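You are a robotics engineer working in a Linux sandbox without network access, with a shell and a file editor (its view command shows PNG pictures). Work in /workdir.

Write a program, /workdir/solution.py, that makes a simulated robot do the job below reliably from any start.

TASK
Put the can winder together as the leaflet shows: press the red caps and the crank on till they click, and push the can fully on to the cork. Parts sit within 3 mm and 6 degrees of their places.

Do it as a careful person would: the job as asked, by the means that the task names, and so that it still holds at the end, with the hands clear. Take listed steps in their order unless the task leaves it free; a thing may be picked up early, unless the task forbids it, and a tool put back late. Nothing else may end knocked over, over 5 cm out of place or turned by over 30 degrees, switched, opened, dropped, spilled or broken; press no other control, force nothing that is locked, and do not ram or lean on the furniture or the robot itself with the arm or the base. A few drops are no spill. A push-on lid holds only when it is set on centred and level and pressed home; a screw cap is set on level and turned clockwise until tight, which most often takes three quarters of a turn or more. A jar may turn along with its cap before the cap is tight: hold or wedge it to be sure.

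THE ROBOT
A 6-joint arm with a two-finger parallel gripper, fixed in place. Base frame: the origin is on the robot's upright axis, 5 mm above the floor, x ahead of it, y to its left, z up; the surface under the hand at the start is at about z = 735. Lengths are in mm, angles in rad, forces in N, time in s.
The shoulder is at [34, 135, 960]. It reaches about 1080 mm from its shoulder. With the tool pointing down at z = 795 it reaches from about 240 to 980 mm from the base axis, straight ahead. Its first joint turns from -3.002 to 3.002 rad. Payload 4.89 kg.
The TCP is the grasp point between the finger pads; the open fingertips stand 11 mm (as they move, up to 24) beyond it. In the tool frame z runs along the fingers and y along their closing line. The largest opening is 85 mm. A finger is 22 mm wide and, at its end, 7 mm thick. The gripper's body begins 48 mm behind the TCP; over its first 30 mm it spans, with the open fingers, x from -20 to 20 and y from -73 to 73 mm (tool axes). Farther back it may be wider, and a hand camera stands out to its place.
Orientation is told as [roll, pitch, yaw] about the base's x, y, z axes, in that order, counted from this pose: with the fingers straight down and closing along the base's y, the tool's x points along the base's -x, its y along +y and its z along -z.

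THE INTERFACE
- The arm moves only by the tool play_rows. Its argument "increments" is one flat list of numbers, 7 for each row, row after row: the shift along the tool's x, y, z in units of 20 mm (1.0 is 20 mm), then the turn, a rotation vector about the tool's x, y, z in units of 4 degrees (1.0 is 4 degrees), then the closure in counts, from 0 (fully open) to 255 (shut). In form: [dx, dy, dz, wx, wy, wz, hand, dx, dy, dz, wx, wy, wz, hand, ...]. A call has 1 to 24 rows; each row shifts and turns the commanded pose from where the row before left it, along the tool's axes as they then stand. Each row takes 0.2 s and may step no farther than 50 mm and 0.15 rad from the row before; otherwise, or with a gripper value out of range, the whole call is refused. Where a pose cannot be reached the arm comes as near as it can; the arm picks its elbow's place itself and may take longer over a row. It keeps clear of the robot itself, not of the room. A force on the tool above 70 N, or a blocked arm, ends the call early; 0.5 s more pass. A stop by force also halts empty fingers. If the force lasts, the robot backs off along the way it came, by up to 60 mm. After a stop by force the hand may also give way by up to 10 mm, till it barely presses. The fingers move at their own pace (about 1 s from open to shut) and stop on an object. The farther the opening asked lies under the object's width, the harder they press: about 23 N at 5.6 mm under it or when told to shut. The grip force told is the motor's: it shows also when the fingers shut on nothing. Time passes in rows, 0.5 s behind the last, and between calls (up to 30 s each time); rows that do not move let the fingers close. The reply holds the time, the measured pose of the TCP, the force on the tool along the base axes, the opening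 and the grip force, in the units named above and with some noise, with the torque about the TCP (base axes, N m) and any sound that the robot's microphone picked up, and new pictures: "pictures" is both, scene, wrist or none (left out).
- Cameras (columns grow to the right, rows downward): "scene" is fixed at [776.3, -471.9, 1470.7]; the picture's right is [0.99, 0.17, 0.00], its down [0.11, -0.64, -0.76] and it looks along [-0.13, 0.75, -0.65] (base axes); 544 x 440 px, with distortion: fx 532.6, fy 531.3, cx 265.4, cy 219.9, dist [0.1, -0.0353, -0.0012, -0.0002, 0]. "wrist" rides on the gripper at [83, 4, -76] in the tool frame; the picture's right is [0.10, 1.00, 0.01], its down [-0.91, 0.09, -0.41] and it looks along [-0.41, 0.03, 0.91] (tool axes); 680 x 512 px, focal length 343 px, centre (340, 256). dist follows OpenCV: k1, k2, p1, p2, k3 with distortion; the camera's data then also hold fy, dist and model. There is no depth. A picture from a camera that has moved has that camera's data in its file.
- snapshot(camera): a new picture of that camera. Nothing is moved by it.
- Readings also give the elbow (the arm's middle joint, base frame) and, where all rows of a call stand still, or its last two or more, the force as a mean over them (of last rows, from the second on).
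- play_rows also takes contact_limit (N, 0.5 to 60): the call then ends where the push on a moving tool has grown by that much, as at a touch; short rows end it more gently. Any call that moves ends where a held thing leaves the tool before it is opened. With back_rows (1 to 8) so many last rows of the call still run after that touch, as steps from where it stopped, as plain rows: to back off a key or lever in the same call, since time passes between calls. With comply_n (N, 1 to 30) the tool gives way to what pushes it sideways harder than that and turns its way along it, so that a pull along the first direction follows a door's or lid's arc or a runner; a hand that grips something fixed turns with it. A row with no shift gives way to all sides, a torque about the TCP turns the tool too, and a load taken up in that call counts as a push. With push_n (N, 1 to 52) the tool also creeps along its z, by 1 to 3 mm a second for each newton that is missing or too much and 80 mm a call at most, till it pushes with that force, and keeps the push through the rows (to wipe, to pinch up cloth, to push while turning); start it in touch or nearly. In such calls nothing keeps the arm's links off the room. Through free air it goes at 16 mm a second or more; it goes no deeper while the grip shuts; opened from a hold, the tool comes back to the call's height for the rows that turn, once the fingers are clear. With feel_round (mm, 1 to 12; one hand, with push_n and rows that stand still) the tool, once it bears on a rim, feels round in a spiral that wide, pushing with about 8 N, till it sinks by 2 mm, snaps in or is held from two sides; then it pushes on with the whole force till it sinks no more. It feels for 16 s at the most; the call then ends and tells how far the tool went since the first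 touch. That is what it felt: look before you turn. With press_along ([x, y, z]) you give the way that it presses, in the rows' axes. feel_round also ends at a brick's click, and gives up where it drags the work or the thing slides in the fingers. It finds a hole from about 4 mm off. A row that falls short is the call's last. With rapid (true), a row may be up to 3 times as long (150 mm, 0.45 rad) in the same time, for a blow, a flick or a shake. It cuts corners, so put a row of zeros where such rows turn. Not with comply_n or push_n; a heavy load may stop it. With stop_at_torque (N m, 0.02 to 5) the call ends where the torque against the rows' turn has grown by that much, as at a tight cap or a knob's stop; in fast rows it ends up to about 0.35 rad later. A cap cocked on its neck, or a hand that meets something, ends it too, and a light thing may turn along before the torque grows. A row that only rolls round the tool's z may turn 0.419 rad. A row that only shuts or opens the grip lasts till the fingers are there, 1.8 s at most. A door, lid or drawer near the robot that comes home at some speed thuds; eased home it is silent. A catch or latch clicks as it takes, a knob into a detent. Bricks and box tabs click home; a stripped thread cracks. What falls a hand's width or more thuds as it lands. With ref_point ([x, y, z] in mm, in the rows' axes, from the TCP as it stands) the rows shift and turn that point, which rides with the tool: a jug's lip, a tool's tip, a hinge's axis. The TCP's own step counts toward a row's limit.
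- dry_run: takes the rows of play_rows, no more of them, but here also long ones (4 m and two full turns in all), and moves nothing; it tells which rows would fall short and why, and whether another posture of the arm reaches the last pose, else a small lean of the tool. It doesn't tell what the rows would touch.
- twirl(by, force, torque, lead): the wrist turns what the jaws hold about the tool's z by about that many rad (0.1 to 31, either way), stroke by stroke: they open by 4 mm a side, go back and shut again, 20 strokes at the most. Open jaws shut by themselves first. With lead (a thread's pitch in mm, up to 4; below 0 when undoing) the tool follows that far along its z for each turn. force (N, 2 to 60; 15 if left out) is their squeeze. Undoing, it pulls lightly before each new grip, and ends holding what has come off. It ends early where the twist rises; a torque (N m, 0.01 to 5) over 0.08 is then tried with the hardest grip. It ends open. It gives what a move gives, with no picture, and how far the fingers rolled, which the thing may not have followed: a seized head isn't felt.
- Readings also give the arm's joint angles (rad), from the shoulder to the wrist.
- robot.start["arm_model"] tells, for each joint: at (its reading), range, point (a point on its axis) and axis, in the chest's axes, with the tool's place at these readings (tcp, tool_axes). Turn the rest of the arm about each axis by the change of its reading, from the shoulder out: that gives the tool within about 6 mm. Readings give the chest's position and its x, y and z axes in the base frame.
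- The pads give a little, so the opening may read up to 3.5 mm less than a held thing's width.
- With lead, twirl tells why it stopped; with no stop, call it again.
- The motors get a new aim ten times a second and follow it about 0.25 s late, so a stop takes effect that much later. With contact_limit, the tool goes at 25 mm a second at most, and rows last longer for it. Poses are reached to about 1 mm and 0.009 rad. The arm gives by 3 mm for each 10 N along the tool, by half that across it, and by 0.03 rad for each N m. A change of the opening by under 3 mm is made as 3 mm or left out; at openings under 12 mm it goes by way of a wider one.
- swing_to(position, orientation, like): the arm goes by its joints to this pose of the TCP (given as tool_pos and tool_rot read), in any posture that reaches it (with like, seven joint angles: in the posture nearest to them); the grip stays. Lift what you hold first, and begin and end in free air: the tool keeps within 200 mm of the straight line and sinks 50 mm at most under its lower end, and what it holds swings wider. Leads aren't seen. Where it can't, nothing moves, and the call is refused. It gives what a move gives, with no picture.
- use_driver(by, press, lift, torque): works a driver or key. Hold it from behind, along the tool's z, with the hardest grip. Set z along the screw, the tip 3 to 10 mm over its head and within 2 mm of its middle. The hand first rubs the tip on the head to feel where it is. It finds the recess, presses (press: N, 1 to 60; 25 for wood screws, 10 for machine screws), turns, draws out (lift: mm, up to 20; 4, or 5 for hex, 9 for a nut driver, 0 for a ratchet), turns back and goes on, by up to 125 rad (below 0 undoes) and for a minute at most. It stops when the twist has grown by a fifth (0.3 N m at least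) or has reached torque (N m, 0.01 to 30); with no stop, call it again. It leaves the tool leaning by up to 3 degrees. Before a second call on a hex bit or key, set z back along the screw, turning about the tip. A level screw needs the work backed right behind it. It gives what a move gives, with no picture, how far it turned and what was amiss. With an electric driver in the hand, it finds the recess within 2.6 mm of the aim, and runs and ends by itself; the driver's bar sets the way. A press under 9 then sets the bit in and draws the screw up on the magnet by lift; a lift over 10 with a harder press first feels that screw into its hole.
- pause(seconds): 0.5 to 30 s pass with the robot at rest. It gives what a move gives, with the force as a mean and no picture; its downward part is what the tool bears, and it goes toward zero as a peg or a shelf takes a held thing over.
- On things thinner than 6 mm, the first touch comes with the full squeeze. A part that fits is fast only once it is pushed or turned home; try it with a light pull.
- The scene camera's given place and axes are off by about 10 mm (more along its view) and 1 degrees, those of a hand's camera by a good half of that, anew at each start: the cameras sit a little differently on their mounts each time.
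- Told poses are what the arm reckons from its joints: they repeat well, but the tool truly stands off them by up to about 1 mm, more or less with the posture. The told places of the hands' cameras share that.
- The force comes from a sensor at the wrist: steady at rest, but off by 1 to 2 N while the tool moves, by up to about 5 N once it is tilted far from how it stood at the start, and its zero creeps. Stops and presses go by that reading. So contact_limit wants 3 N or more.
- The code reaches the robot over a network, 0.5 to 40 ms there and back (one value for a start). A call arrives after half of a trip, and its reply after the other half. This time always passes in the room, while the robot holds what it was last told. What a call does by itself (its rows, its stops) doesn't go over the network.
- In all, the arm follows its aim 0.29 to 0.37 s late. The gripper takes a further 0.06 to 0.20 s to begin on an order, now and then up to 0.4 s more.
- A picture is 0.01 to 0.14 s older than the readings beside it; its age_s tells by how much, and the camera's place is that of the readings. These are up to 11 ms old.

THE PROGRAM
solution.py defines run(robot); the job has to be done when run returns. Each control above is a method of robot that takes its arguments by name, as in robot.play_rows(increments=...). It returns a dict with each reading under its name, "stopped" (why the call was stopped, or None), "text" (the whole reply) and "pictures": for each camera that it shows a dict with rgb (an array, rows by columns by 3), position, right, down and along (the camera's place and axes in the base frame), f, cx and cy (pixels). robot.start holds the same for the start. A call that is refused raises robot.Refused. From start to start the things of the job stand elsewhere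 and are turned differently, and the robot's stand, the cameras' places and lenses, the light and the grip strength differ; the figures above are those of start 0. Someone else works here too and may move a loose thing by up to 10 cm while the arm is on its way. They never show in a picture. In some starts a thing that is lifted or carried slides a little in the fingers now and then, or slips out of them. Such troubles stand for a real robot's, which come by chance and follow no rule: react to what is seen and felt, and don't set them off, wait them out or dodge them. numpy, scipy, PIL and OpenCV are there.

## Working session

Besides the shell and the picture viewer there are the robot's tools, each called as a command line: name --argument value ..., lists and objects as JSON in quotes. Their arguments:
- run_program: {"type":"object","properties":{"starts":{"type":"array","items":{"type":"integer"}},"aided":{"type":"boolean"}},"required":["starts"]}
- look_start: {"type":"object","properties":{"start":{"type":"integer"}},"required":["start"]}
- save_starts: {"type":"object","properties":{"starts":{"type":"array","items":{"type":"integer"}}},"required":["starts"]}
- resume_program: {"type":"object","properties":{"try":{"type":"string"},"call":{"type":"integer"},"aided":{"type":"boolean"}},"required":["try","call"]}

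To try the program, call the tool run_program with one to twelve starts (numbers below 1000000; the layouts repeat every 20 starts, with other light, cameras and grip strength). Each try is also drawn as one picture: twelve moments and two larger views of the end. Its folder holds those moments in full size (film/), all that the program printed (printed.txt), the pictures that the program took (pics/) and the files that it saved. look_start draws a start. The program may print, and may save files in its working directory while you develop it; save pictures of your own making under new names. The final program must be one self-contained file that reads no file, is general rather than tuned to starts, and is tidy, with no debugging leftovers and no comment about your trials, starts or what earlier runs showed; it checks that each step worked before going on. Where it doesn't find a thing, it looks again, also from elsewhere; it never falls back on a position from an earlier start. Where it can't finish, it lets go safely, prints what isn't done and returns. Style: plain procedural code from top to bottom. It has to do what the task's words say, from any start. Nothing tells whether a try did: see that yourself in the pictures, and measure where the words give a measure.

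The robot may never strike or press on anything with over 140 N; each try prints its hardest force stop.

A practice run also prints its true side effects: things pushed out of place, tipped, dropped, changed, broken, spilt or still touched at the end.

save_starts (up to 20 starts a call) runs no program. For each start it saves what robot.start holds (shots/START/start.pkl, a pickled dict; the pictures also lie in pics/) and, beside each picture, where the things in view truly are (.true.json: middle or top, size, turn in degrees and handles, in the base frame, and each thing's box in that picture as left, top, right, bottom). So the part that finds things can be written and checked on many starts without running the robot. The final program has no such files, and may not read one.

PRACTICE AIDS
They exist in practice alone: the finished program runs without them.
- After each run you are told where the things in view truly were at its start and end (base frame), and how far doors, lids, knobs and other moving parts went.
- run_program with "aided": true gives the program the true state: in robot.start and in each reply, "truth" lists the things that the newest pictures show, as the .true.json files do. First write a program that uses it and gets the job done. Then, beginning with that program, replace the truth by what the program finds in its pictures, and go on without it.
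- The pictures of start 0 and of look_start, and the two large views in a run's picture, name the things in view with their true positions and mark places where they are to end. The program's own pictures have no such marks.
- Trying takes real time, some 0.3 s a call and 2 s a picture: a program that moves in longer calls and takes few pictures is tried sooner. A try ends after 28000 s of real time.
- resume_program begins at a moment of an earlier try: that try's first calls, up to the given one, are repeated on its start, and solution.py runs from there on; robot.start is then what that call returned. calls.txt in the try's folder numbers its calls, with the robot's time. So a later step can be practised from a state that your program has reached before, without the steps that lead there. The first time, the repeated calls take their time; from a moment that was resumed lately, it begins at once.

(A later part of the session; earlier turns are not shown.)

View /workdir/view/a.png

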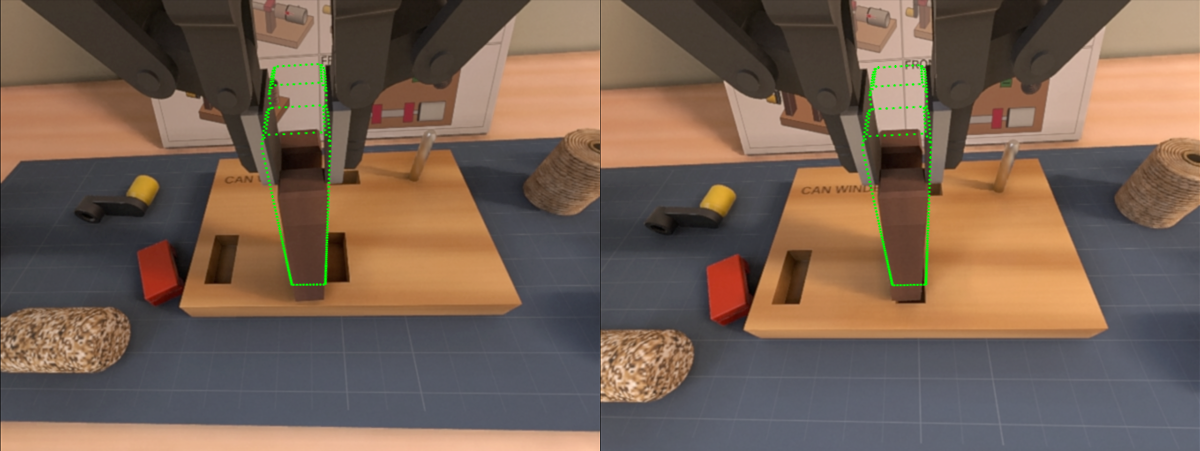

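```bash
cd /workdir && wc -l src/*.py && cat src/00_head.py src/10_geometry.py src/20_solids.py src/30_kit.py
```

```text
   15 src/00_head.py
   47 src/10_geometry.py
   68 src/20_solids.py
   69 src/30_kit.py
  188 src/40_fit.py
  224 src/50_arm.py
   79 src/60_views.py
  219 src/65_find.py
  119 src/70_survey.py
  138 src/75_track.py
  131 src/80_grips.py
  112 src/82_handle.py
  158 src/85_steps.py
  136 src/87_mend.py
   68 src/90_run.py
 1771 total
"""Puts the can winder together in the leaflet's order: posts, spindle, caps, crank, can, guide, spool.

Everything is found by fitting solid models to the hand camera's pictures. Lengths are in mm.
"""

import itertools
from collections import namedtuple
from types import SimpleNamespace

import cv2
import numpy as np
from numpy.linalg import inv as inverse, norm
from scipy.optimize import least_squares
from scipy.spatial import ConvexHull
from scipy.spatial.transform import Rotation


# ---------------------------------------------------------------- geometry

X, Y, Z = np.eye(3)
DEG = np.pi / 180


def unit(v):
    return v / (norm(v, axis=-1, keepdims=True) + 1e-12)


def pose(position=(0, 0, 0), axes=None):
    T = np.eye(4)
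    T[:3, 3] = position
    if axes is not None:
        T[:3, :3] = axes
    return T


def turn(rotvec):
    return pose(axes=cv2.Rodrigues(np.asarray(rotvec, float))[0])


def apply(T, points):
    return np.asarray(points, float) @ T[:3, :3].T + T[:3, 3]


def shifted(T, by):
    return pose(T[:3, 3] + by, T[:3, :3])


def rotvec_of(T):
    return Rotation.from_matrix(T[:3, :3]).as_rotvec()


def angle_between(a, b):
    return np.arccos(np.clip(unit(a) @ unit(b), -1, 1))


def heading(v):
    return np.arctan2(v[1], v[0])


def grid(xs, ys):
    x, y = np.meshgrid(xs, ys)
    return np.dstack([x, y, np.zeros(x.shape)])


# ---------------------------------------------------------------- shapes
# A shape is a union of convex solids, plus curves that show on their faces.


def block(xs, ys, zs):
    return np.array(list(itertools.product(xs, ys, zs)), float)


def bevelled(xs, ys, zs, bevel):
    spans = np.sort([xs, ys, zs])
    return np.vstack([block(*(spans + np.outer(1 - axis, (bevel, -bevel)))) for axis in (X, Y, Z)])


def circle(axis, along, radius, at=(0, 0, 0), sides=32):
    a = np.arange(sides)[:, None] * 2 * np.pi / sides
    return at + axis * along + radius * (np.roll(axis, 1) * np.cos(a) + np.roll(axis, 2) * np.sin(a))


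def lathe(axis, profile, at=(0, 0, 0), sides=32):
    return np.vstack([circle(axis, along, radius, at, sides) for along, radius in profile])


def rectangle(centre, size):
    return centre + np.array([[-1, -1, 0], [1, -1, 0], [1, 1, 0], [-1, 1, 0]]) * [*size, 0] / 2


def outside(planes, points):
    """About how far the points lie outside a convex solid."""
    return (points @ planes[:, :3].T + planes[:, 3]).max(-1)


def make_shape(solids, curves=(), spacing=2.0):
    """Gives a shape's face planes, points along its edges and points all over its skin."""
    hulls = [ConvexHull(corners) for corners in solids]
    planes = [np.unique(hull.equations.round(6), axis=0) for hull in hulls]
    edges, skin = [], []
    for k, hull in enumerate(hulls):
        normals = hull.equations[:, :3]
        for i, triangle in enumerate(hull.simplices):
            corners = hull.points[triangle]
            n = int(np.ptp(corners, axis=0).max() / spacing) + 1
            skin.append(np.array([[a, b, n - a - b] for a in range(n + 1) for b in range(n + 1 - a)]) @ corners / n)
            for opposite, j in enumerate(hull.neighbors[i]):
                if i < j and normals[i] @ normals[j] < 0.9999:
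                    a, b = np.delete(corners, opposite, axis=0)
                    edges.append((a, b, normals[i], normals[j], normals[i] @ normals[j] < 0.5, k))
    for loop, normal in curves:
        for a, b in zip(loop, np.roll(loop, 1, axis=0)):
            facing = unit((a + b) / 2 - loop.mean(0)) if normal is None else normal
            edges.append((a, b, facing, facing, True, None))
    samples = []
    for a, b, first, second, sharp, owner in edges:
        length = norm(b - a)
        n = max(1, round(length / spacing))
        points = a + (np.arange(n)[:, None] + 0.5) / n * (b - a)
        for k, solid in enumerate(planes):
            if owner not in (k, None):
                points = points[outside(solid, points) > 0.05]
        samples += [[*p, *unit(b - a), *first, *second, sharp, min(1, length / n / spacing)] for p in points]
    samples, skin = np.array(samples), np.vstack(skin)
    skin = skin[np.unique(np.round(skin / (2.5 * spacing)), axis=0, return_index=True)[1]]
    corners = np.vstack(solids)
    low, high = corners.min(0), corners.max(0)
    return dict(solids=solids, planes=planes, corners=corners, low=low, high=high, middle=(low + high) / 2,
                radius=norm(high - low) / 2, skin=skin, points=samples[:, :3], tangents=samples[:, 3:6],
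                first=samples[:, 6:9], second=samples[:, 9:12], sharp=samples[:, 12] > 0, weights=samples[:, 13])


# ---------------------------------------------------------------- the kit
# Nominal sizes; the kit at hand is measured and they are scaled to it. The base's frame has x along the
# spindle toward the can and z = 0 on the work board. A part's frame is parallel to it once the part is mounted.

SLAB_TOP, SOCKET_FLOOR, BOARD_THICKNESS = 30, 12, 9
POST_SOCKETS, GUIDE_SOCKET, SPOOL_PIN = ((-95, -40), (-5, -40)), (10, 46), (75, 42)
POST_HEIGHT, SLOT_FLOOR, SHAFT_RADIUS, CAP_SKIRT, CAP_TOP, PIN_TOP = 107.5, 87.7, 5, 9.9, 16.9, 80.5
COLLAR_FACE, SLEEVE_MIDDLE, SLEEVE_RADIUS, CORK_START, CORK_END = 17.7, 82, 9.9, 152.2, 221.8
CAN_MOUTH, CRANK_THROW = 153.9, 45
BASE_ON_BOARD, SPINDLE_CRADLE, CAN_CRADLE = (10, 10, 0), (-376.5, -90.5, 25), (249, -85, 25)


def kit_shapes(scale):
    knob = (0, 0, -CRANK_THROW)
    prongs = [np.vstack([block((-10, 10), (k * 5.4, k * 22), (SLOT_FLOOR, POST_HEIGHT - 2.7)),
                         block((-8.5, 8.5), (k * 6.9, k * 20.5), (POST_HEIGHT,))]) for k in (-1, 1)]
    walls = [block(xs, (k * inner, k * 25.4), (0, CAP_SKIRT)) for k in (-1, 1)
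             for xs, inner in (((-13.4, -10.4), 12.8), ((-10.4, 10.4), 22.4), ((10.4, 13.4), 12.8))]
    sockets = [rectangle((*at, SLAB_TOP), (20.7, 44.7)) for at in POST_SOCKETS]
    sockets.append(rectangle((*GUIDE_SOCKET, SLAB_TOP), (28.6, 18.7)))
    forks = [block((x - 4, x + 4), ys, (-25, top)) + SPINDLE_CRADLE
             for x in (37, 133) for ys, top in (((-17, -5.5), 4), ((-5.5, 5.5), -5.5), ((5.5, 17), 4))]
    rails = [block((-20, 20), (k * 17, k * 25), (-25, -18)) + CAN_CRADLE for k in (-1, 1)]
    designs = {
        "base": ([block((-120, 120), (-80, 80), (6.2, SLAB_TOP)),
                  lathe(Z, [(SLAB_TOP, 5), (PIN_TOP - 2, 5), (PIN_TOP, 3.5)], (*SPOOL_PIN, 0), 16)],
                 [(loop, Z) for loop in sockets], 3),
        "board": ([block((-400, 400), (-140, 140), (-BOARD_THICKNESS, 0))], [], 8),
        "cradles": (forks + rails, [], 2),
        "post": ([np.vstack([block((-7.5, 7.5), (-19.5, 19.5), (0,)), block((-10, 10), (-22, 22), (3, SLOT_FLOOR))])]
                 + prongs, [], 2),
        "spindle": ([lathe(X, [(0, 3.5), (1.5, SHAFT_RADIUS), (CORK_START, SHAFT_RADIUS)], sides=16),
                     lathe(X, [(COLLAR_FACE, 8.8), (22.3, 8.8)], sides=20),
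                     lathe(X, [(49, 8.4), (50.5, SLEEVE_RADIUS), (113.5, SLEEVE_RADIUS), (115, 8.4)], sides=20),
                     lathe(X, [(CORK_START, 19.5), (154.2, 21.5), (215.3, 21.5), (CORK_END, 17.3)])], [], 2),
        "cap": ([bevelled((-13.4, 13.4), (-25.4, 25.4), (CAP_SKIRT, CAP_TOP), 0.7),
                 block((-9, 9), (-4.6, 4.6), (4, CAP_SKIRT))] + walls, [(rectangle(Z * CAP_TOP, (25.6, 49.4)), Z)], 2),
        "crank": ([lathe(X, [(0, 12), (-19.5, 12)], sides=24),
                   np.vstack([block((-10, -19.2), (-11.6, 11.6), (-7,)),
                              lathe(X, [(-10, 11.6), (-19.2, 11.6)], knob, 24)]),
                   lathe(X, [(-19.2, 8.3), (-25.2, 12.1), (-48.6, 12.1), (-51.2, 9.3)], knob, 24)],
                  [(circle(X, 0, 5.8, sides=16), X), (circle(X, -19.5, 5.8, sides=16), -X)], 2),
        "can": ([lathe(X, [(0, 25), (69.3, 25), (72, 23.2)])],
                [(circle(X, 6.5, 25.05), None), (circle(X, 0, 21.8), -X)], 2),
        "guide": ([np.vstack([block((-11.5, 11.5), (-6.4, 6.4), (0,)), block((-13.8, 13.8), (-8.7, 8.7), (3, 69.7))]),
                   lathe(Y, [(-1, 8.8), (0, 9.4), (1, 8.8)], (0, 0, 81.8), 20)], [], 2),
        "spool": ([lathe(Z, [(0, 25.4), (0.6, 26), (59, 26), (59.6, 25.4)])],
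                  [(circle(Z, 59.6, 6, sides=16), Z), (circle(Z, 0, 6, sides=16), -Z)], 2),
    }
    shapes = {name: make_shape([s * scale for s in solids], [(c * scale, n) for c, n in curves], spacing)
              for name, (solids, curves, spacing) in designs.items()}
    sheet = np.vstack([block((-210, 210), (0, 1), (0,)), block((-210, 210), (147, 148), (265,))])
    shapes["leaflet"] = make_shape([sheet], spacing=5)
    return shapes


# For each kind of part: the directions that point up when it rests (the likeliest first), the middle of
# the piece whose colour gives it away, and the axis and order of its symmetry.
KINDS = {
    "spindle": dict(ups=[(0.07, 0, 1)], marker=(186, 0, 0), axis=X, order=24),
    "can": dict(ups=[Z, X, -X], marker=(36, 0, 0), axis=X, order=24),
    "guide": dict(ups=[Z, Y, X], marker=(0, 0, 35), axis=Z, order=2),
    "cap": dict(ups=[Z, -Z, X, Y], marker=(0, 0, 10), axis=Z, order=2),
    "crank": dict(ups=[Y, -Y, (-1, 0, 0.22), (1, 0, -0.6), (1, 0, 0), Z], marker=(-36, 0, -CRANK_THROW), axis=X, order=1),
    "spool": dict(ups=[Z, X], marker=(0, 0, 30), axis=Z, order=24),
    "post": dict(ups=[Z, X, Y, -Z], marker=(0, 0, 50), axis=Z, order=2),
}
```

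```bash
cd /workdir && cat src/40_fit.py src/50_arm.py src/60_views.py
```

```text
# ---------------------------------------------------------------- fitting shapes to pictures
# A view is a picture with its camera's pose. A body is a pair (shape, 4x4 matrix with the scale in it).


def project(view, points):
    """Pixels of points that are given in the camera's frame."""
    return points[..., :2] / np.maximum(points[..., 2:], 1) * view["f"] + view["centre"]


def pixels(view, points):
    return project(view, apply(inverse(view["camera"]), points))


def sample(image, uv):
    uv = uv.astype(np.float32)
    return cv2.remap(image, uv[..., 0], uv[..., 1], cv2.INTER_LINEAR, borderMode=cv2.BORDER_REPLICATE)


def in_sight(view, uv):
    """Which pixels are in the picture and not behind the hand."""
    height, width = view["clear"].shape
    u, v = np.clip(uv[..., 0], 0, width - 1), np.clip(uv[..., 1], 0, height - 1)
    return view["clear"][v.round().astype(int), u.round().astype(int)]


def hidden(shape, eye, points, grow):
    """Which points lie behind the shape as seen from the eye, all in the shape's frame."""
    behind = np.zeros(len(points), bool)
    sight, middle = points - eye, shape["middle"] - eye
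    nearest = sight * np.clip(sight @ middle / (sight ** 2).sum(1), 0, 1)[:, None]
    near = ((nearest - middle) ** 2).sum(1) < (shape["radius"] + abs(grow)) ** 2
    for planes in shape["planes"] if near.any() else ():
        start = planes[:, :3] @ eye + planes[:, 3] - grow
        rate = sight[near] @ planes[:, :3].T
        rate[abs(rate) < 1e-9] = 1e-9
        crossing = -start / rate
        enters = np.where(rate < 0, crossing, 0).max(1, initial=0)
        leaves = np.where(rate > 0, crossing, 1).min(1, initial=1)
        behind[near] |= enters < leaves
    return behind


def visible_edges(shape, to_camera, view, others, anywhere=False):
    """Indices of the shape's edge points that the view shows, and which of them are on the outline."""
    eye = inverse(to_camera)[:3, 3]
    sight = eye - shape["points"]
    first, second = (sight * shape["first"]).sum(1) > 0, (sight * shape["second"]).sum(1) > 0
    seen = apply(to_camera, shape["points"])
    drawn = ((first != second) | (shape["sharp"] & first)) & (seen[:, 2] > 15)
    drawn &= abs((unit(sight) * shape["tangents"]).sum(1)) < 0.97
    chosen = np.flatnonzero(drawn & (anywhere | in_sight(view, project(view, seen))))
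    chosen = chosen[~hidden(shape, eye, shape["points"][chosen], -0.1)]
    for other, placed in others:
        to_other = inverse(placed) @ view["camera"]
        chosen = chosen[~hidden(other, to_other[:3, 3], apply(to_other, seen[chosen] * 0.985), 0.5)]
    return chosen, (first != second)[chosen]


def find_edges(view, uv, normal, reach):
    """Offset along each normal to the likeliest colour edge, and that edge's strength."""
    steps = np.arange(-np.ceil(reach) - 2, np.ceil(reach) + 3)
    along = normal[:, None, ::-1] * [-1, 1]
    line = uv[:, None] + steps[None, :, None] * normal[:, None]
    profiles = np.array([sum(sample(layer["tones"], line + k * along) for k in (-2.4, -1.2, 0, 1.2, 2.4)) / 5
                         for layer in view.get("layers", [view])])
    slope = norm(profiles[:, :, 2:] - profiles[:, :, :-2], axis=3).min(0)
    left, middle, right = slope[:, :-2], slope[:, 1:-1], slope[:, 2:]
    merit = (middle >= left) * (middle > right) * middle / (middle + 25) * np.exp(-(steps[2:-2] / reach) ** 2)
    best = np.arange(len(uv)), merit.argmax(1)
    left, middle, right = left[best], middle[best], right[best]
    fraction = np.clip(0.5 * (right - left) / np.maximum(2 * middle - left - right, 1e-6), -0.5, 0.5)
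    return steps[2:-2][best[1]] + fraction, middle * (merit[best] > 0)


def match_edges(shape, to_camera, view, others, reach):
    chosen, outline = visible_edges(shape, to_camera, view, others)
    if len(chosen) < 5:
        return None
    points = shape["points"][chosen]
    uv = project(view, apply(to_camera, points))
    ahead = project(view, apply(to_camera, points + shape["tangents"][chosen] * 0.5))
    normal = unit(ahead - uv)[:, ::-1] * [-1, 1]
    offset, strength = find_edges(view, uv, normal, reach)
    return dict(view=view, points=points, normal=normal, found=uv + normal * offset[:, None], offset=offset,
                clarity=strength ** 2 / (strength ** 2 + 8 ** 2), outline=outline,
                weights=shape["weights"][chosen])


def refine(shape, views, placing, spread, reaches, others=()):
    """Finds the parameters x for which placing(x, view) lays the shape's edges on those of the pictures.

    x is expected near zero, within spread. Also gives the share of the edges that are matched."""
    spread = np.asarray(spread, float)
    x = np.zeros(len(spread))
    for reach in reaches:
        matches = [match_edges(shape, placing(x, view), view, others, reach) for view in views]
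        matches = [m for m in matches if m]
        if not matches:
            return x, 0.0

        def misses(x):
            gaps = [project(m["view"], apply(placing(x, m["view"]), m["points"])) - m["found"] for m in matches]
            return (np.vstack(gaps) * normal).sum(1)

        normal, clarity, outline, weights = (np.concatenate([m[key] for m in matches])
                                             for key in ("normal", "clarity", "outline", "weights"))
        miss = misses(x)
        J = np.array([(misses(x + step) - miss) / 1e-5 for step in np.eye(len(x)) * 1e-5]).T
        for width in (reach, reach / 2, reach / 4, reach / 4):
            w = 0.2 * weights * clarity / (1 + (miss / width) ** 2) ** 2
            step = -np.linalg.solve(J.T @ (J * w[:, None]) + np.diag(spread ** -2), J.T @ (w * miss) + x / spread ** 2)
            x, miss = x + step, miss + J @ step
    counts = weights * np.where(outline, 1, 0.3)
    return x, (counts * clarity * np.exp(-(miss / 1.2) ** 2)).sum() / (counts.sum() + 2)


def nudged(T, x, about):
    """T shifted by x[:3] and turned by x[3:6] about a point."""
    return pose(about + x[:3]) @ turn(x[3:6]) @ pose(-about) @ T


def scaling(factor):
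    return np.diag([factor, factor, factor, 1.0])


def fit_pose(shape, T, views, spread, reaches=(6, 4, 2.5, 2), others=(), axes=np.eye(4)):
    """The pose near T that fits the views best, and how well. The spread holds along and about the given axes."""
    middle, frame = apply(T, shape["middle"]), np.kron(np.eye(2), axes[:3, :3])
    x, quality = refine(shape, views, lambda x, view: inverse(view["camera"]) @ nudged(T, frame @ x, middle),
                        spread, reaches, others)
    return nudged(T, frame @ x, middle), quality


def edge_maps(view, shrink):
    """For eight directions, how clearly an edge runs through or near each pixel of the shrunken picture."""
    if ("edges", shrink) not in view and "layers" in view:
        view["edges", shrink] = np.min([edge_maps(layer, shrink) for layer in view["layers"]], axis=0)
    if ("edges", shrink) not in view:
        small = cv2.resize(view["tones"], None, fx=1 / shrink, fy=1 / shrink, interpolation=cv2.INTER_AREA)
        du, dv = (cv2.Sobel(small, -1, *order, scale=0.25) for order in ((1, 0), (0, 1)))
        uu, vv, uv = (du * du).sum(2), (dv * dv).sum(2), (du * dv).sum(2)
        direction, clarity = 0.5 * np.arctan2(2 * uv, uu - vv), (uu + vv) / (uu + vv + 22 ** 2)
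        maps = [clarity * np.cos(direction - k * np.pi / 8) ** 10 for k in range(8)]
        maps = [cv2.GaussianBlur(cv2.dilate(m, np.ones((3, 3))), (0, 0), 1.0) for m in maps]
        view["edges", shrink] = np.array(maps, np.float16)
    return view["edges", shrink]


def rate_shifts(shape, T, shifts, views, others=(), tint=None):
    """For each shift of the pose T, how well the shape's edges, and its colour if given, agree with the views."""
    total, weight = np.zeros(len(shifts)), np.full(len(shifts), 10.0)
    for view in views:
        to_camera = inverse(view["camera"]) @ T
        chosen, outline = visible_edges(shape, to_camera, view, others, anywhere=True)
        if len(chosen) < 5:
            continue
        length = np.cumsum(shape["weights"][chosen] * np.where(outline, 1, 0.5))
        picks = np.searchsorted(length, np.linspace(0, length[-1], 60, endpoint=False))
        chosen, outline = chosen[picks], outline[picks]
        points = apply(to_camera, shape["points"][chosen])
        along, outward = (project(view, points + 0.2 * v[chosen] @ to_camera[:3, :3].T) - project(view, points)
                          for v in (shape["tangents"], shape["first"] + shape["second"]))
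        normal = unit(along)[:, ::-1] * [-1, 1]
        normal *= np.where((normal * outward).sum(1) < 0, -1, 1)[:, None]
        uv = project(view, points + (shifts @ view["camera"][:3, :3])[:, None])
        shrink = int(2 ** np.clip(np.round(np.log2(1.3 * view["f"] / points[:, 2].mean())), 0, 2))
        maps = edge_maps(view, shrink)
        u, v = np.clip((uv + 0.5) // shrink, 0, np.array(maps.shape[:0:-1]) - 1).astype(int).transpose(2, 0, 1)
        merit = maps[np.round(heading(normal.T) * 8 / np.pi).astype(int) % 8, v, u].astype(float)
        if tint is not None:
            within, without = (sample(tint(view), uv + side * 3 * shrink * normal) for side in (-1, 1))
            merit = merit * (0.3 + 0.7 * within) + 0.5 * (within - outline * without)
        seen = in_sight(view, uv)
        total, weight = total + (merit * seen).sum(1), weight + seen.sum(1)
    return total / weight


def best_placings(shape, poses, radius, views, others=(), tint=None, keep=1, axes=np.eye(4)):
    """Slides each pose over a disc in the x-y plane of the axes; gives the best few outcomes."""
    shifts = grid(*[np.arange(-radius, radius + 1, 4)] * 2).reshape(-1, 3)
    shifts = shifts[norm(shifts, axis=1) <= radius + 2] @ axes[:3, :3].T
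    outcomes = []
    for T in poses:
        merit = rate_shifts(shape, T, shifts, views, others, tint)
        outcomes.append((merit.max(), shifted(T, shifts[merit.argmax()])))
    return [T for _, T in sorted(outcomes, key=lambda outcome: -outcome[0])[:keep]]


# ---------------------------------------------------------------- the arm and what is in its way

TOOL_DOWN = pose(axes=np.diag([-1.0, 1.0, -1.0]))
FULL_OPENING = 85


def arm_sizes(start):
    model = start["arm_model"]
    points, axes = np.array(model["point"]), np.array(model["axis"])
    across = axes[1]
    links = [norm(np.cross(points[b] - points[a], across)) for a, b in ((1, 3), (3, 4))]
    return SimpleNamespace(origin=points[0] + start["chest position"], length=sum(links),
                           offset=(points[5] - points[0]) @ across, wrist=abs((points[6] - points[5]) @ axes[5]),
                           tool=(np.array(model["tcp"]) - points[5]) @ axes[6], roll=model["range"][6][1])


def arm_posture(job, position, pointing):
    """How far the arm is stretched for a tool that points this way, and the direction of its last link."""
    arm = job.arm
    wrist = position - arm.tool * pointing - arm.origin
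    swing = heading(wrist) - np.arcsin(min(1, arm.offset / np.hypot(*wrist[:2])))
    across = np.array([-np.sin(swing), np.cos(swing), 0])
    link = unit(np.cross(pointing, across))
    return norm(wrist - arm.wrist * link - arm.offset * across), link


def wrist_roll(job, T):
    link = arm_posture(job, T[:3, 3], T[:3, 2])[1]
    return np.arctan2(T[:3, 1] @ link, -T[:3, 0] @ link)


def spare_reach(job, T):
    return job.arm.length - arm_posture(job, T[:3, 3], T[:3, 2])[0]


def reachable(job, T):
    return 12 < spare_reach(job, T) < 0.72 * job.arm.length and abs(wrist_roll(job, T)) < job.arm.roll - 0.15


def drawn_in(job, T):
    """The pose, moved toward the robot if it is beyond reach."""
    inward = unit((job.arm.origin - T[:3, 3]) * [1, 1, 0])
    for _ in range(3):
        T = shifted(T, inward * max(0, 10 - spare_reach(job, T)))
    return T


def straight_path(job, start, end, step=45):
    """Poses, one for each row, from start to end; the wrist turns the way that keeps it inside its range."""
    rolls = wrist_roll(job, start), wrist_roll(job, end)
    count = 1
    while True:
        path = [start]
        for t in np.arange(1, count) / count:
            between = start * (1 - t) + end * t
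            position, pointing, roll = between[:3, 3], unit(between[:3, 2]), np.interp(t, (0, 1), rolls)
            link = arm_posture(job, position, pointing)[1]
            x = -np.cos(roll) * link - np.sin(roll) * np.cross(pointing, link)
            path.append(drawn_in(job, pose(position, np.c_[x, np.cross(pointing, x), pointing])))
        path.append(end)
        steps = [inverse(a) @ b for a, b in zip(path, path[1:])]
        excess = max(max(norm(s[:3, 3]) / step, norm(rotvec_of(s)) / 0.14) for s in steps)
        if excess <= 1 or count > 150:
            return path[1:]
        count = max(count + 1, int(count * excess))


def fingertip(opening):
    """How far the fingertips stand beyond the TCP; they swing forward as they close."""
    return min(24.5, np.sqrt(57.2 ** 2 - (opening / 2 - 5) ** 2) - 32.2)


def hand_boxes(opening):
    """The hand as boxes (lowest corner, highest corner) in the tool's frame, the fingers first."""
    tip, gap = fingertip(opening), opening / 2
    boxes = []
    for half, inner, outer, back, front in ((11, gap, gap + 8, tip - 7, tip), (11, gap, gap + 15, tip - 38, tip - 7),
                                            (19, gap, gap + 23, tip - 50, tip - 38),
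                                            (20, gap - 15, gap + 32, -80, min(tip - 50, -35))):
        boxes += [[(-half, inner, back), (half, outer, front)], [(-half, -outer, back), (half, -inner, front)]]
    boxes += [[(-20, -64, -105), (20, 64, -48)], [(-42, -42, -200), (42, 42, -76)],
              [(-66, -22, -120), (-30, 22, -55)], [(55, -27, -125), (116, 27, -62)],
              [(-65, -65, -310), (65, 65, -185)]]
    return np.array(boxes, float)


def box_corners(boxes):
    picks = np.array(list(itertools.product((0, 1), repeat=3)))
    return boxes[:, picks, np.arange(3)]


def bodies(job, but=()):
    """Shape and pose of all things whose place is known."""
    return [(thing.shape, thing.pose) for thing in job.things
            if thing.pose is not None and thing is not job.held and not any(thing is other for other in but)]


def obstacles(job, but=()):
    return np.vstack([np.zeros((0, 3))] + [apply(T, shape["skin"]) for shape, T in bodies(job, but)])


def clearance(T, boxes, points):
    """Least distance, up to 40 mm, between the points and the boxes that ride with the pose T."""
    local = apply(inverse(T), points)
    least = 40.0
    local = local[((local > boxes[:, 0].min(0) - least) & (local < boxes[:, 1].max(0) + least)).all(1)]
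    for low, high in boxes:
        beyond = np.maximum(low - local, local - high).clip(0)
        least = np.sqrt((beyond ** 2).sum(1).min(initial=least ** 2))
    return least


def ground_height(job, points, rim=0):
    """Height of the work board or else of the table under the points."""
    local = apply(inverse(job.board), points)
    on_board = (abs(local[..., :2]) < job.shapes["board"]["high"][:2] + rim).all(-1)
    return job.board[2, 3] - np.where(on_board, 0, BOARD_THICKNESS * job.scale)


def ground_clearance(job, T, boxes):
    corners = apply(T, box_corners(boxes))
    return (corners[..., 2] - ground_height(job, corners, rim=3)).min()


def read(job, reply):
    """Takes in a reply. A pop means that a clip has come undone."""
    job.reply, heard = reply, str(reply.get("heard"))
    job.tool = pose(reply["tool_pos"], Rotation.from_euler("xyz", reply["tool_rot"]).as_matrix()) @ TOOL_DOWN
    job.clicked |= "snap" in heard or "click" in heard
    for thing in job.things:
        if "pop" in heard and (thing.kind == "cap" or (thing.kind == "crank" and thing is job.held)):
            DEBUG('POP')
            thing.home = False


def play(job, path, rest=0, pictures=None, **options):
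    """Runs the tool's commanded pose along a path and lets it rest for some rows. Tells whether it went all the way."""
    poses = [job.aim] + path + [(path or [job.aim])[-1]] * rest
    steps = [inverse(a) @ b for a, b in zip(poses, poses[1:])]
    rows = np.array([[*step[:3, 3] / 20, *rotvec_of(step) / (4 * DEG), job.closure] for step in steps])
    for first in range(0, len(rows), 24):
        if pictures and first + 24 >= len(rows):
            options["pictures"] = pictures
        try:
            read(job, job.robot.play_rows(increments=rows[first:first + 24].ravel().tolist(), **options))
        except job.robot.Refused:
            DEBUG('REFUSED')
            job.aim = poses[first]
            return False
        if job.reply["stopped"]:
            DEBUG('stopped', job.reply['stopped'][:60])
            job.aim = job.tool
            return False
    job.aim = poses[-1]
    return True


def move(job, target, step=45, **options):
    return play(job, straight_path(job, job.aim, target, step), **options)


def trim_aim(job):
    """In free air the tool stands about where it is commanded; this keeps the reckoning of that pose true."""
    error = inverse(job.aim) @ job.tool
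    distance, angle = norm(error[:3, 3]), norm(rotvec_of(error))
    share = 0.35 if distance < 1.5 and angle < 0.015 else 1
    job.aim = job.aim @ pose(share * error[:3, 3]) @ turn(share * rotvec_of(error))


def settle(job, target, point=(0, 0, 20)):
    """Moves through free air to a nearby pose, until a point that rides with the tool is just where it should be."""
    for _ in range(4):
        if norm(apply(job.tool, point) - apply(target, point)) < 0.5 and abs(job.tool - target)[:3, :3].max() < 0.01:
            break
        move(job, target, step=15, rest=1)
        trim_aim(job)


def route(job, start, end, height):
    """A path that goes up to a height, across and down."""
    corners = [start] + [drawn_in(job, shifted(T, Z * max(0, height - T[2, 3]))) for T in (start, end)] + [end]
    return [T for a, b in zip(corners, corners[1:]) if not np.allclose(a, b, atol=1e-3) for T in straight_path(job, a, b)]


def moving_boxes(job, opening):
    """The hand and what it holds."""
    boxes = hand_boxes(opening)
    if job.held is None:
        return [(np.eye(4), boxes)]
    return [(np.eye(4), boxes), (job.hold, np.array([[s.min(0), s.max(0)] for s in job.held.shape["solids"]]))]


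def room_at(job, T, movers, points):
    """How much room the hand and its load have at the pose T."""
    return min(min(clearance(T @ place, boxes, points), ground_clearance(job, T @ place, boxes)) for place, boxes in movers)


def plan_route(job, start, end, opening):
    """The lowest route that keeps clear of things, or else the one that keeps clearest."""
    points, movers = obstacles(job), moving_boxes(job, opening)
    ends = [(T, room_at(job, T, movers, points) - 1) for T in (start, end)]
    trials = []
    for height in max(start[2, 3], end[2, 3]) + np.arange(0, 260, 20):
        path = route(job, start, end, height)
        shortfall = 0
        for a, b in zip([start] + path, path):
            for T in straight_path(job, a, b, step=20):
                wanted = min([22] + [least + 0.5 * norm((T - E)[:2, 3]) + 50 * abs(T - E)[:3, :3].max()
                                     for E, least in ends])
                shortfall = max(shortfall, wanted - room_at(job, T, movers, points))
        if shortfall == 0:
            return path
        trials.append((shortfall, height, path))
    DEBUG('ROUTE shortfall', min(trials)[0])
    return min(trials)[2]


def travel(job, target, **options):
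    opening = max(job.reply["grip_width"], FULL_OPENING * (1 - job.closure / 255))
    arrived = play(job, plan_route(job, job.aim, target, opening), rest=1, **options)
    trim_aim(job)
    return arrived


# ---------------------------------------------------------------- looking


def make_view(picture):
    axes = Rotation.from_matrix(np.array([picture["right"], picture["down"], picture["along"]]).T).as_matrix()
    rgb, f, centre = picture["rgb"], picture["f"], np.array([picture["cx"], picture["cy"]]) - 0.5
    if picture.get("dist") is not None:
        lens = np.array([[f, 0, centre[0]], [0, picture["fy"], centre[1]], [0, 0, 1]])
        plain = np.array([[f, 0, centre[0]], [0, f, centre[1]], [0, 0, 1]])
        rgb = cv2.undistort(rgb, lens, np.asarray(picture["dist"], float), None, plain)
    frame = np.zeros(rgb.shape[:2], bool)
    frame[5:-5, 5:-5] = True
    told = pose(picture["position"], axes)
    return dict(told=told, camera=told, f=f, centre=centre, frame=frame, clear=frame,
                tones=cv2.GaussianBlur(rgb.astype(np.float32), (0, 0), 0.7))


def correct_view(job, view, margin=3):
    """Applies the camera's calibration to a hand view and blanks out the fingers."""
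    view["camera"] = view["told"] @ job.camera_error
    clear = view["frame"].astype(np.uint8)
    for corners in box_corners(hand_boxes(view["opening"])[:8] + [[-margin], [margin]]):
        cv2.fillConvexPoly(clear, cv2.convexHull(pixels(view, apply(view["tool"], corners)).astype(np.int32)), 0)
    view["clear"] = clear > 0
    return view


def hand_view(job):
    """What the hand camera sees now."""
    if "wrist" not in (job.reply.get("pictures") or {}):
        play(job, [], rest=1, pictures="wrist")
    view = make_view(job.reply["pictures"]["wrist"])
    view.update(tool=job.tool, opening=job.reply["grip_width"])
    return correct_view(job, view)


def aimed_at(job, target, distance, bearing, dip):
    """The tool pose from which the hand camera looks at the target along a bearing, dipped below the level."""
    sight = job.mount[:3, :3] @ unit(Z - 0.15 * Y)
    T = turn(Z * bearing) @ turn(Y * (dip - np.arctan2(sight[2], -sight[0]))) @ TOOL_DOWN
    return shifted(T, target - apply(T, job.mount[:3, 3] + sight * distance))


def viewpoint(job, target, distance, bearing, dip, lowest=15, subject=None):
    """A free, reachable pose with an open line of sight to the target, as like the one asked for as may be."""
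    points = obstacles(job)
    changes = itertools.product((0, 30, 60, 110), np.arange(-165, 181, 15), np.arange(-40, 21, 10))
    for farther, swung, dipped in sorted(changes, key=lambda c: (c[0] / 40) ** 2 + (c[1] / 30) ** 2 + (c[2] / 12) ** 2):
        if not 20 * DEG <= dip + dipped * DEG <= 90 * DEG:
            continue
        T = aimed_at(job, target, distance + farther, bearing + swung * DEG, dip + dipped * DEG)
        boxes = hand_boxes(FULL_OPENING)
        if not (reachable(job, T) and inside_room(job, T) and ground_clearance(job, T, boxes) > lowest):
            continue
        eye = (T @ job.mount)[:3, 3]
        line = np.array([eye, target + unit(eye - target) * 40])
        lines = [(shape, apply(inverse(placed), line)) for shape, placed in bodies(job, but=[subject])]
        if subject is not None and any(hidden(shape, ends[0], ends[1:], 3)[0] for shape, ends in lines):
            continue
        if clearance(T, boxes, points) > 15:
            return T
    return None


def inside_room(job, T):
    """Whether the wrist stays over the work place, off the walls beside and behind it."""
    x, y, _ = apply(inverse(job.board) @ T, (0, 0, -job.arm.tool))
    return x > -500 and y < 270


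def look_at(job, target, distance, bearing, dip, **limits):
    """A list with one view of the target, or an empty one. The bearing is counted from the board's x axis."""
    T = viewpoint(job, target, distance, bearing * DEG + heading(job.board[:3, 0]), dip * DEG, **limits)
    if T is None:
        return []
    travel(job, T, pictures="wrist")
    return [hand_view(job)]
```

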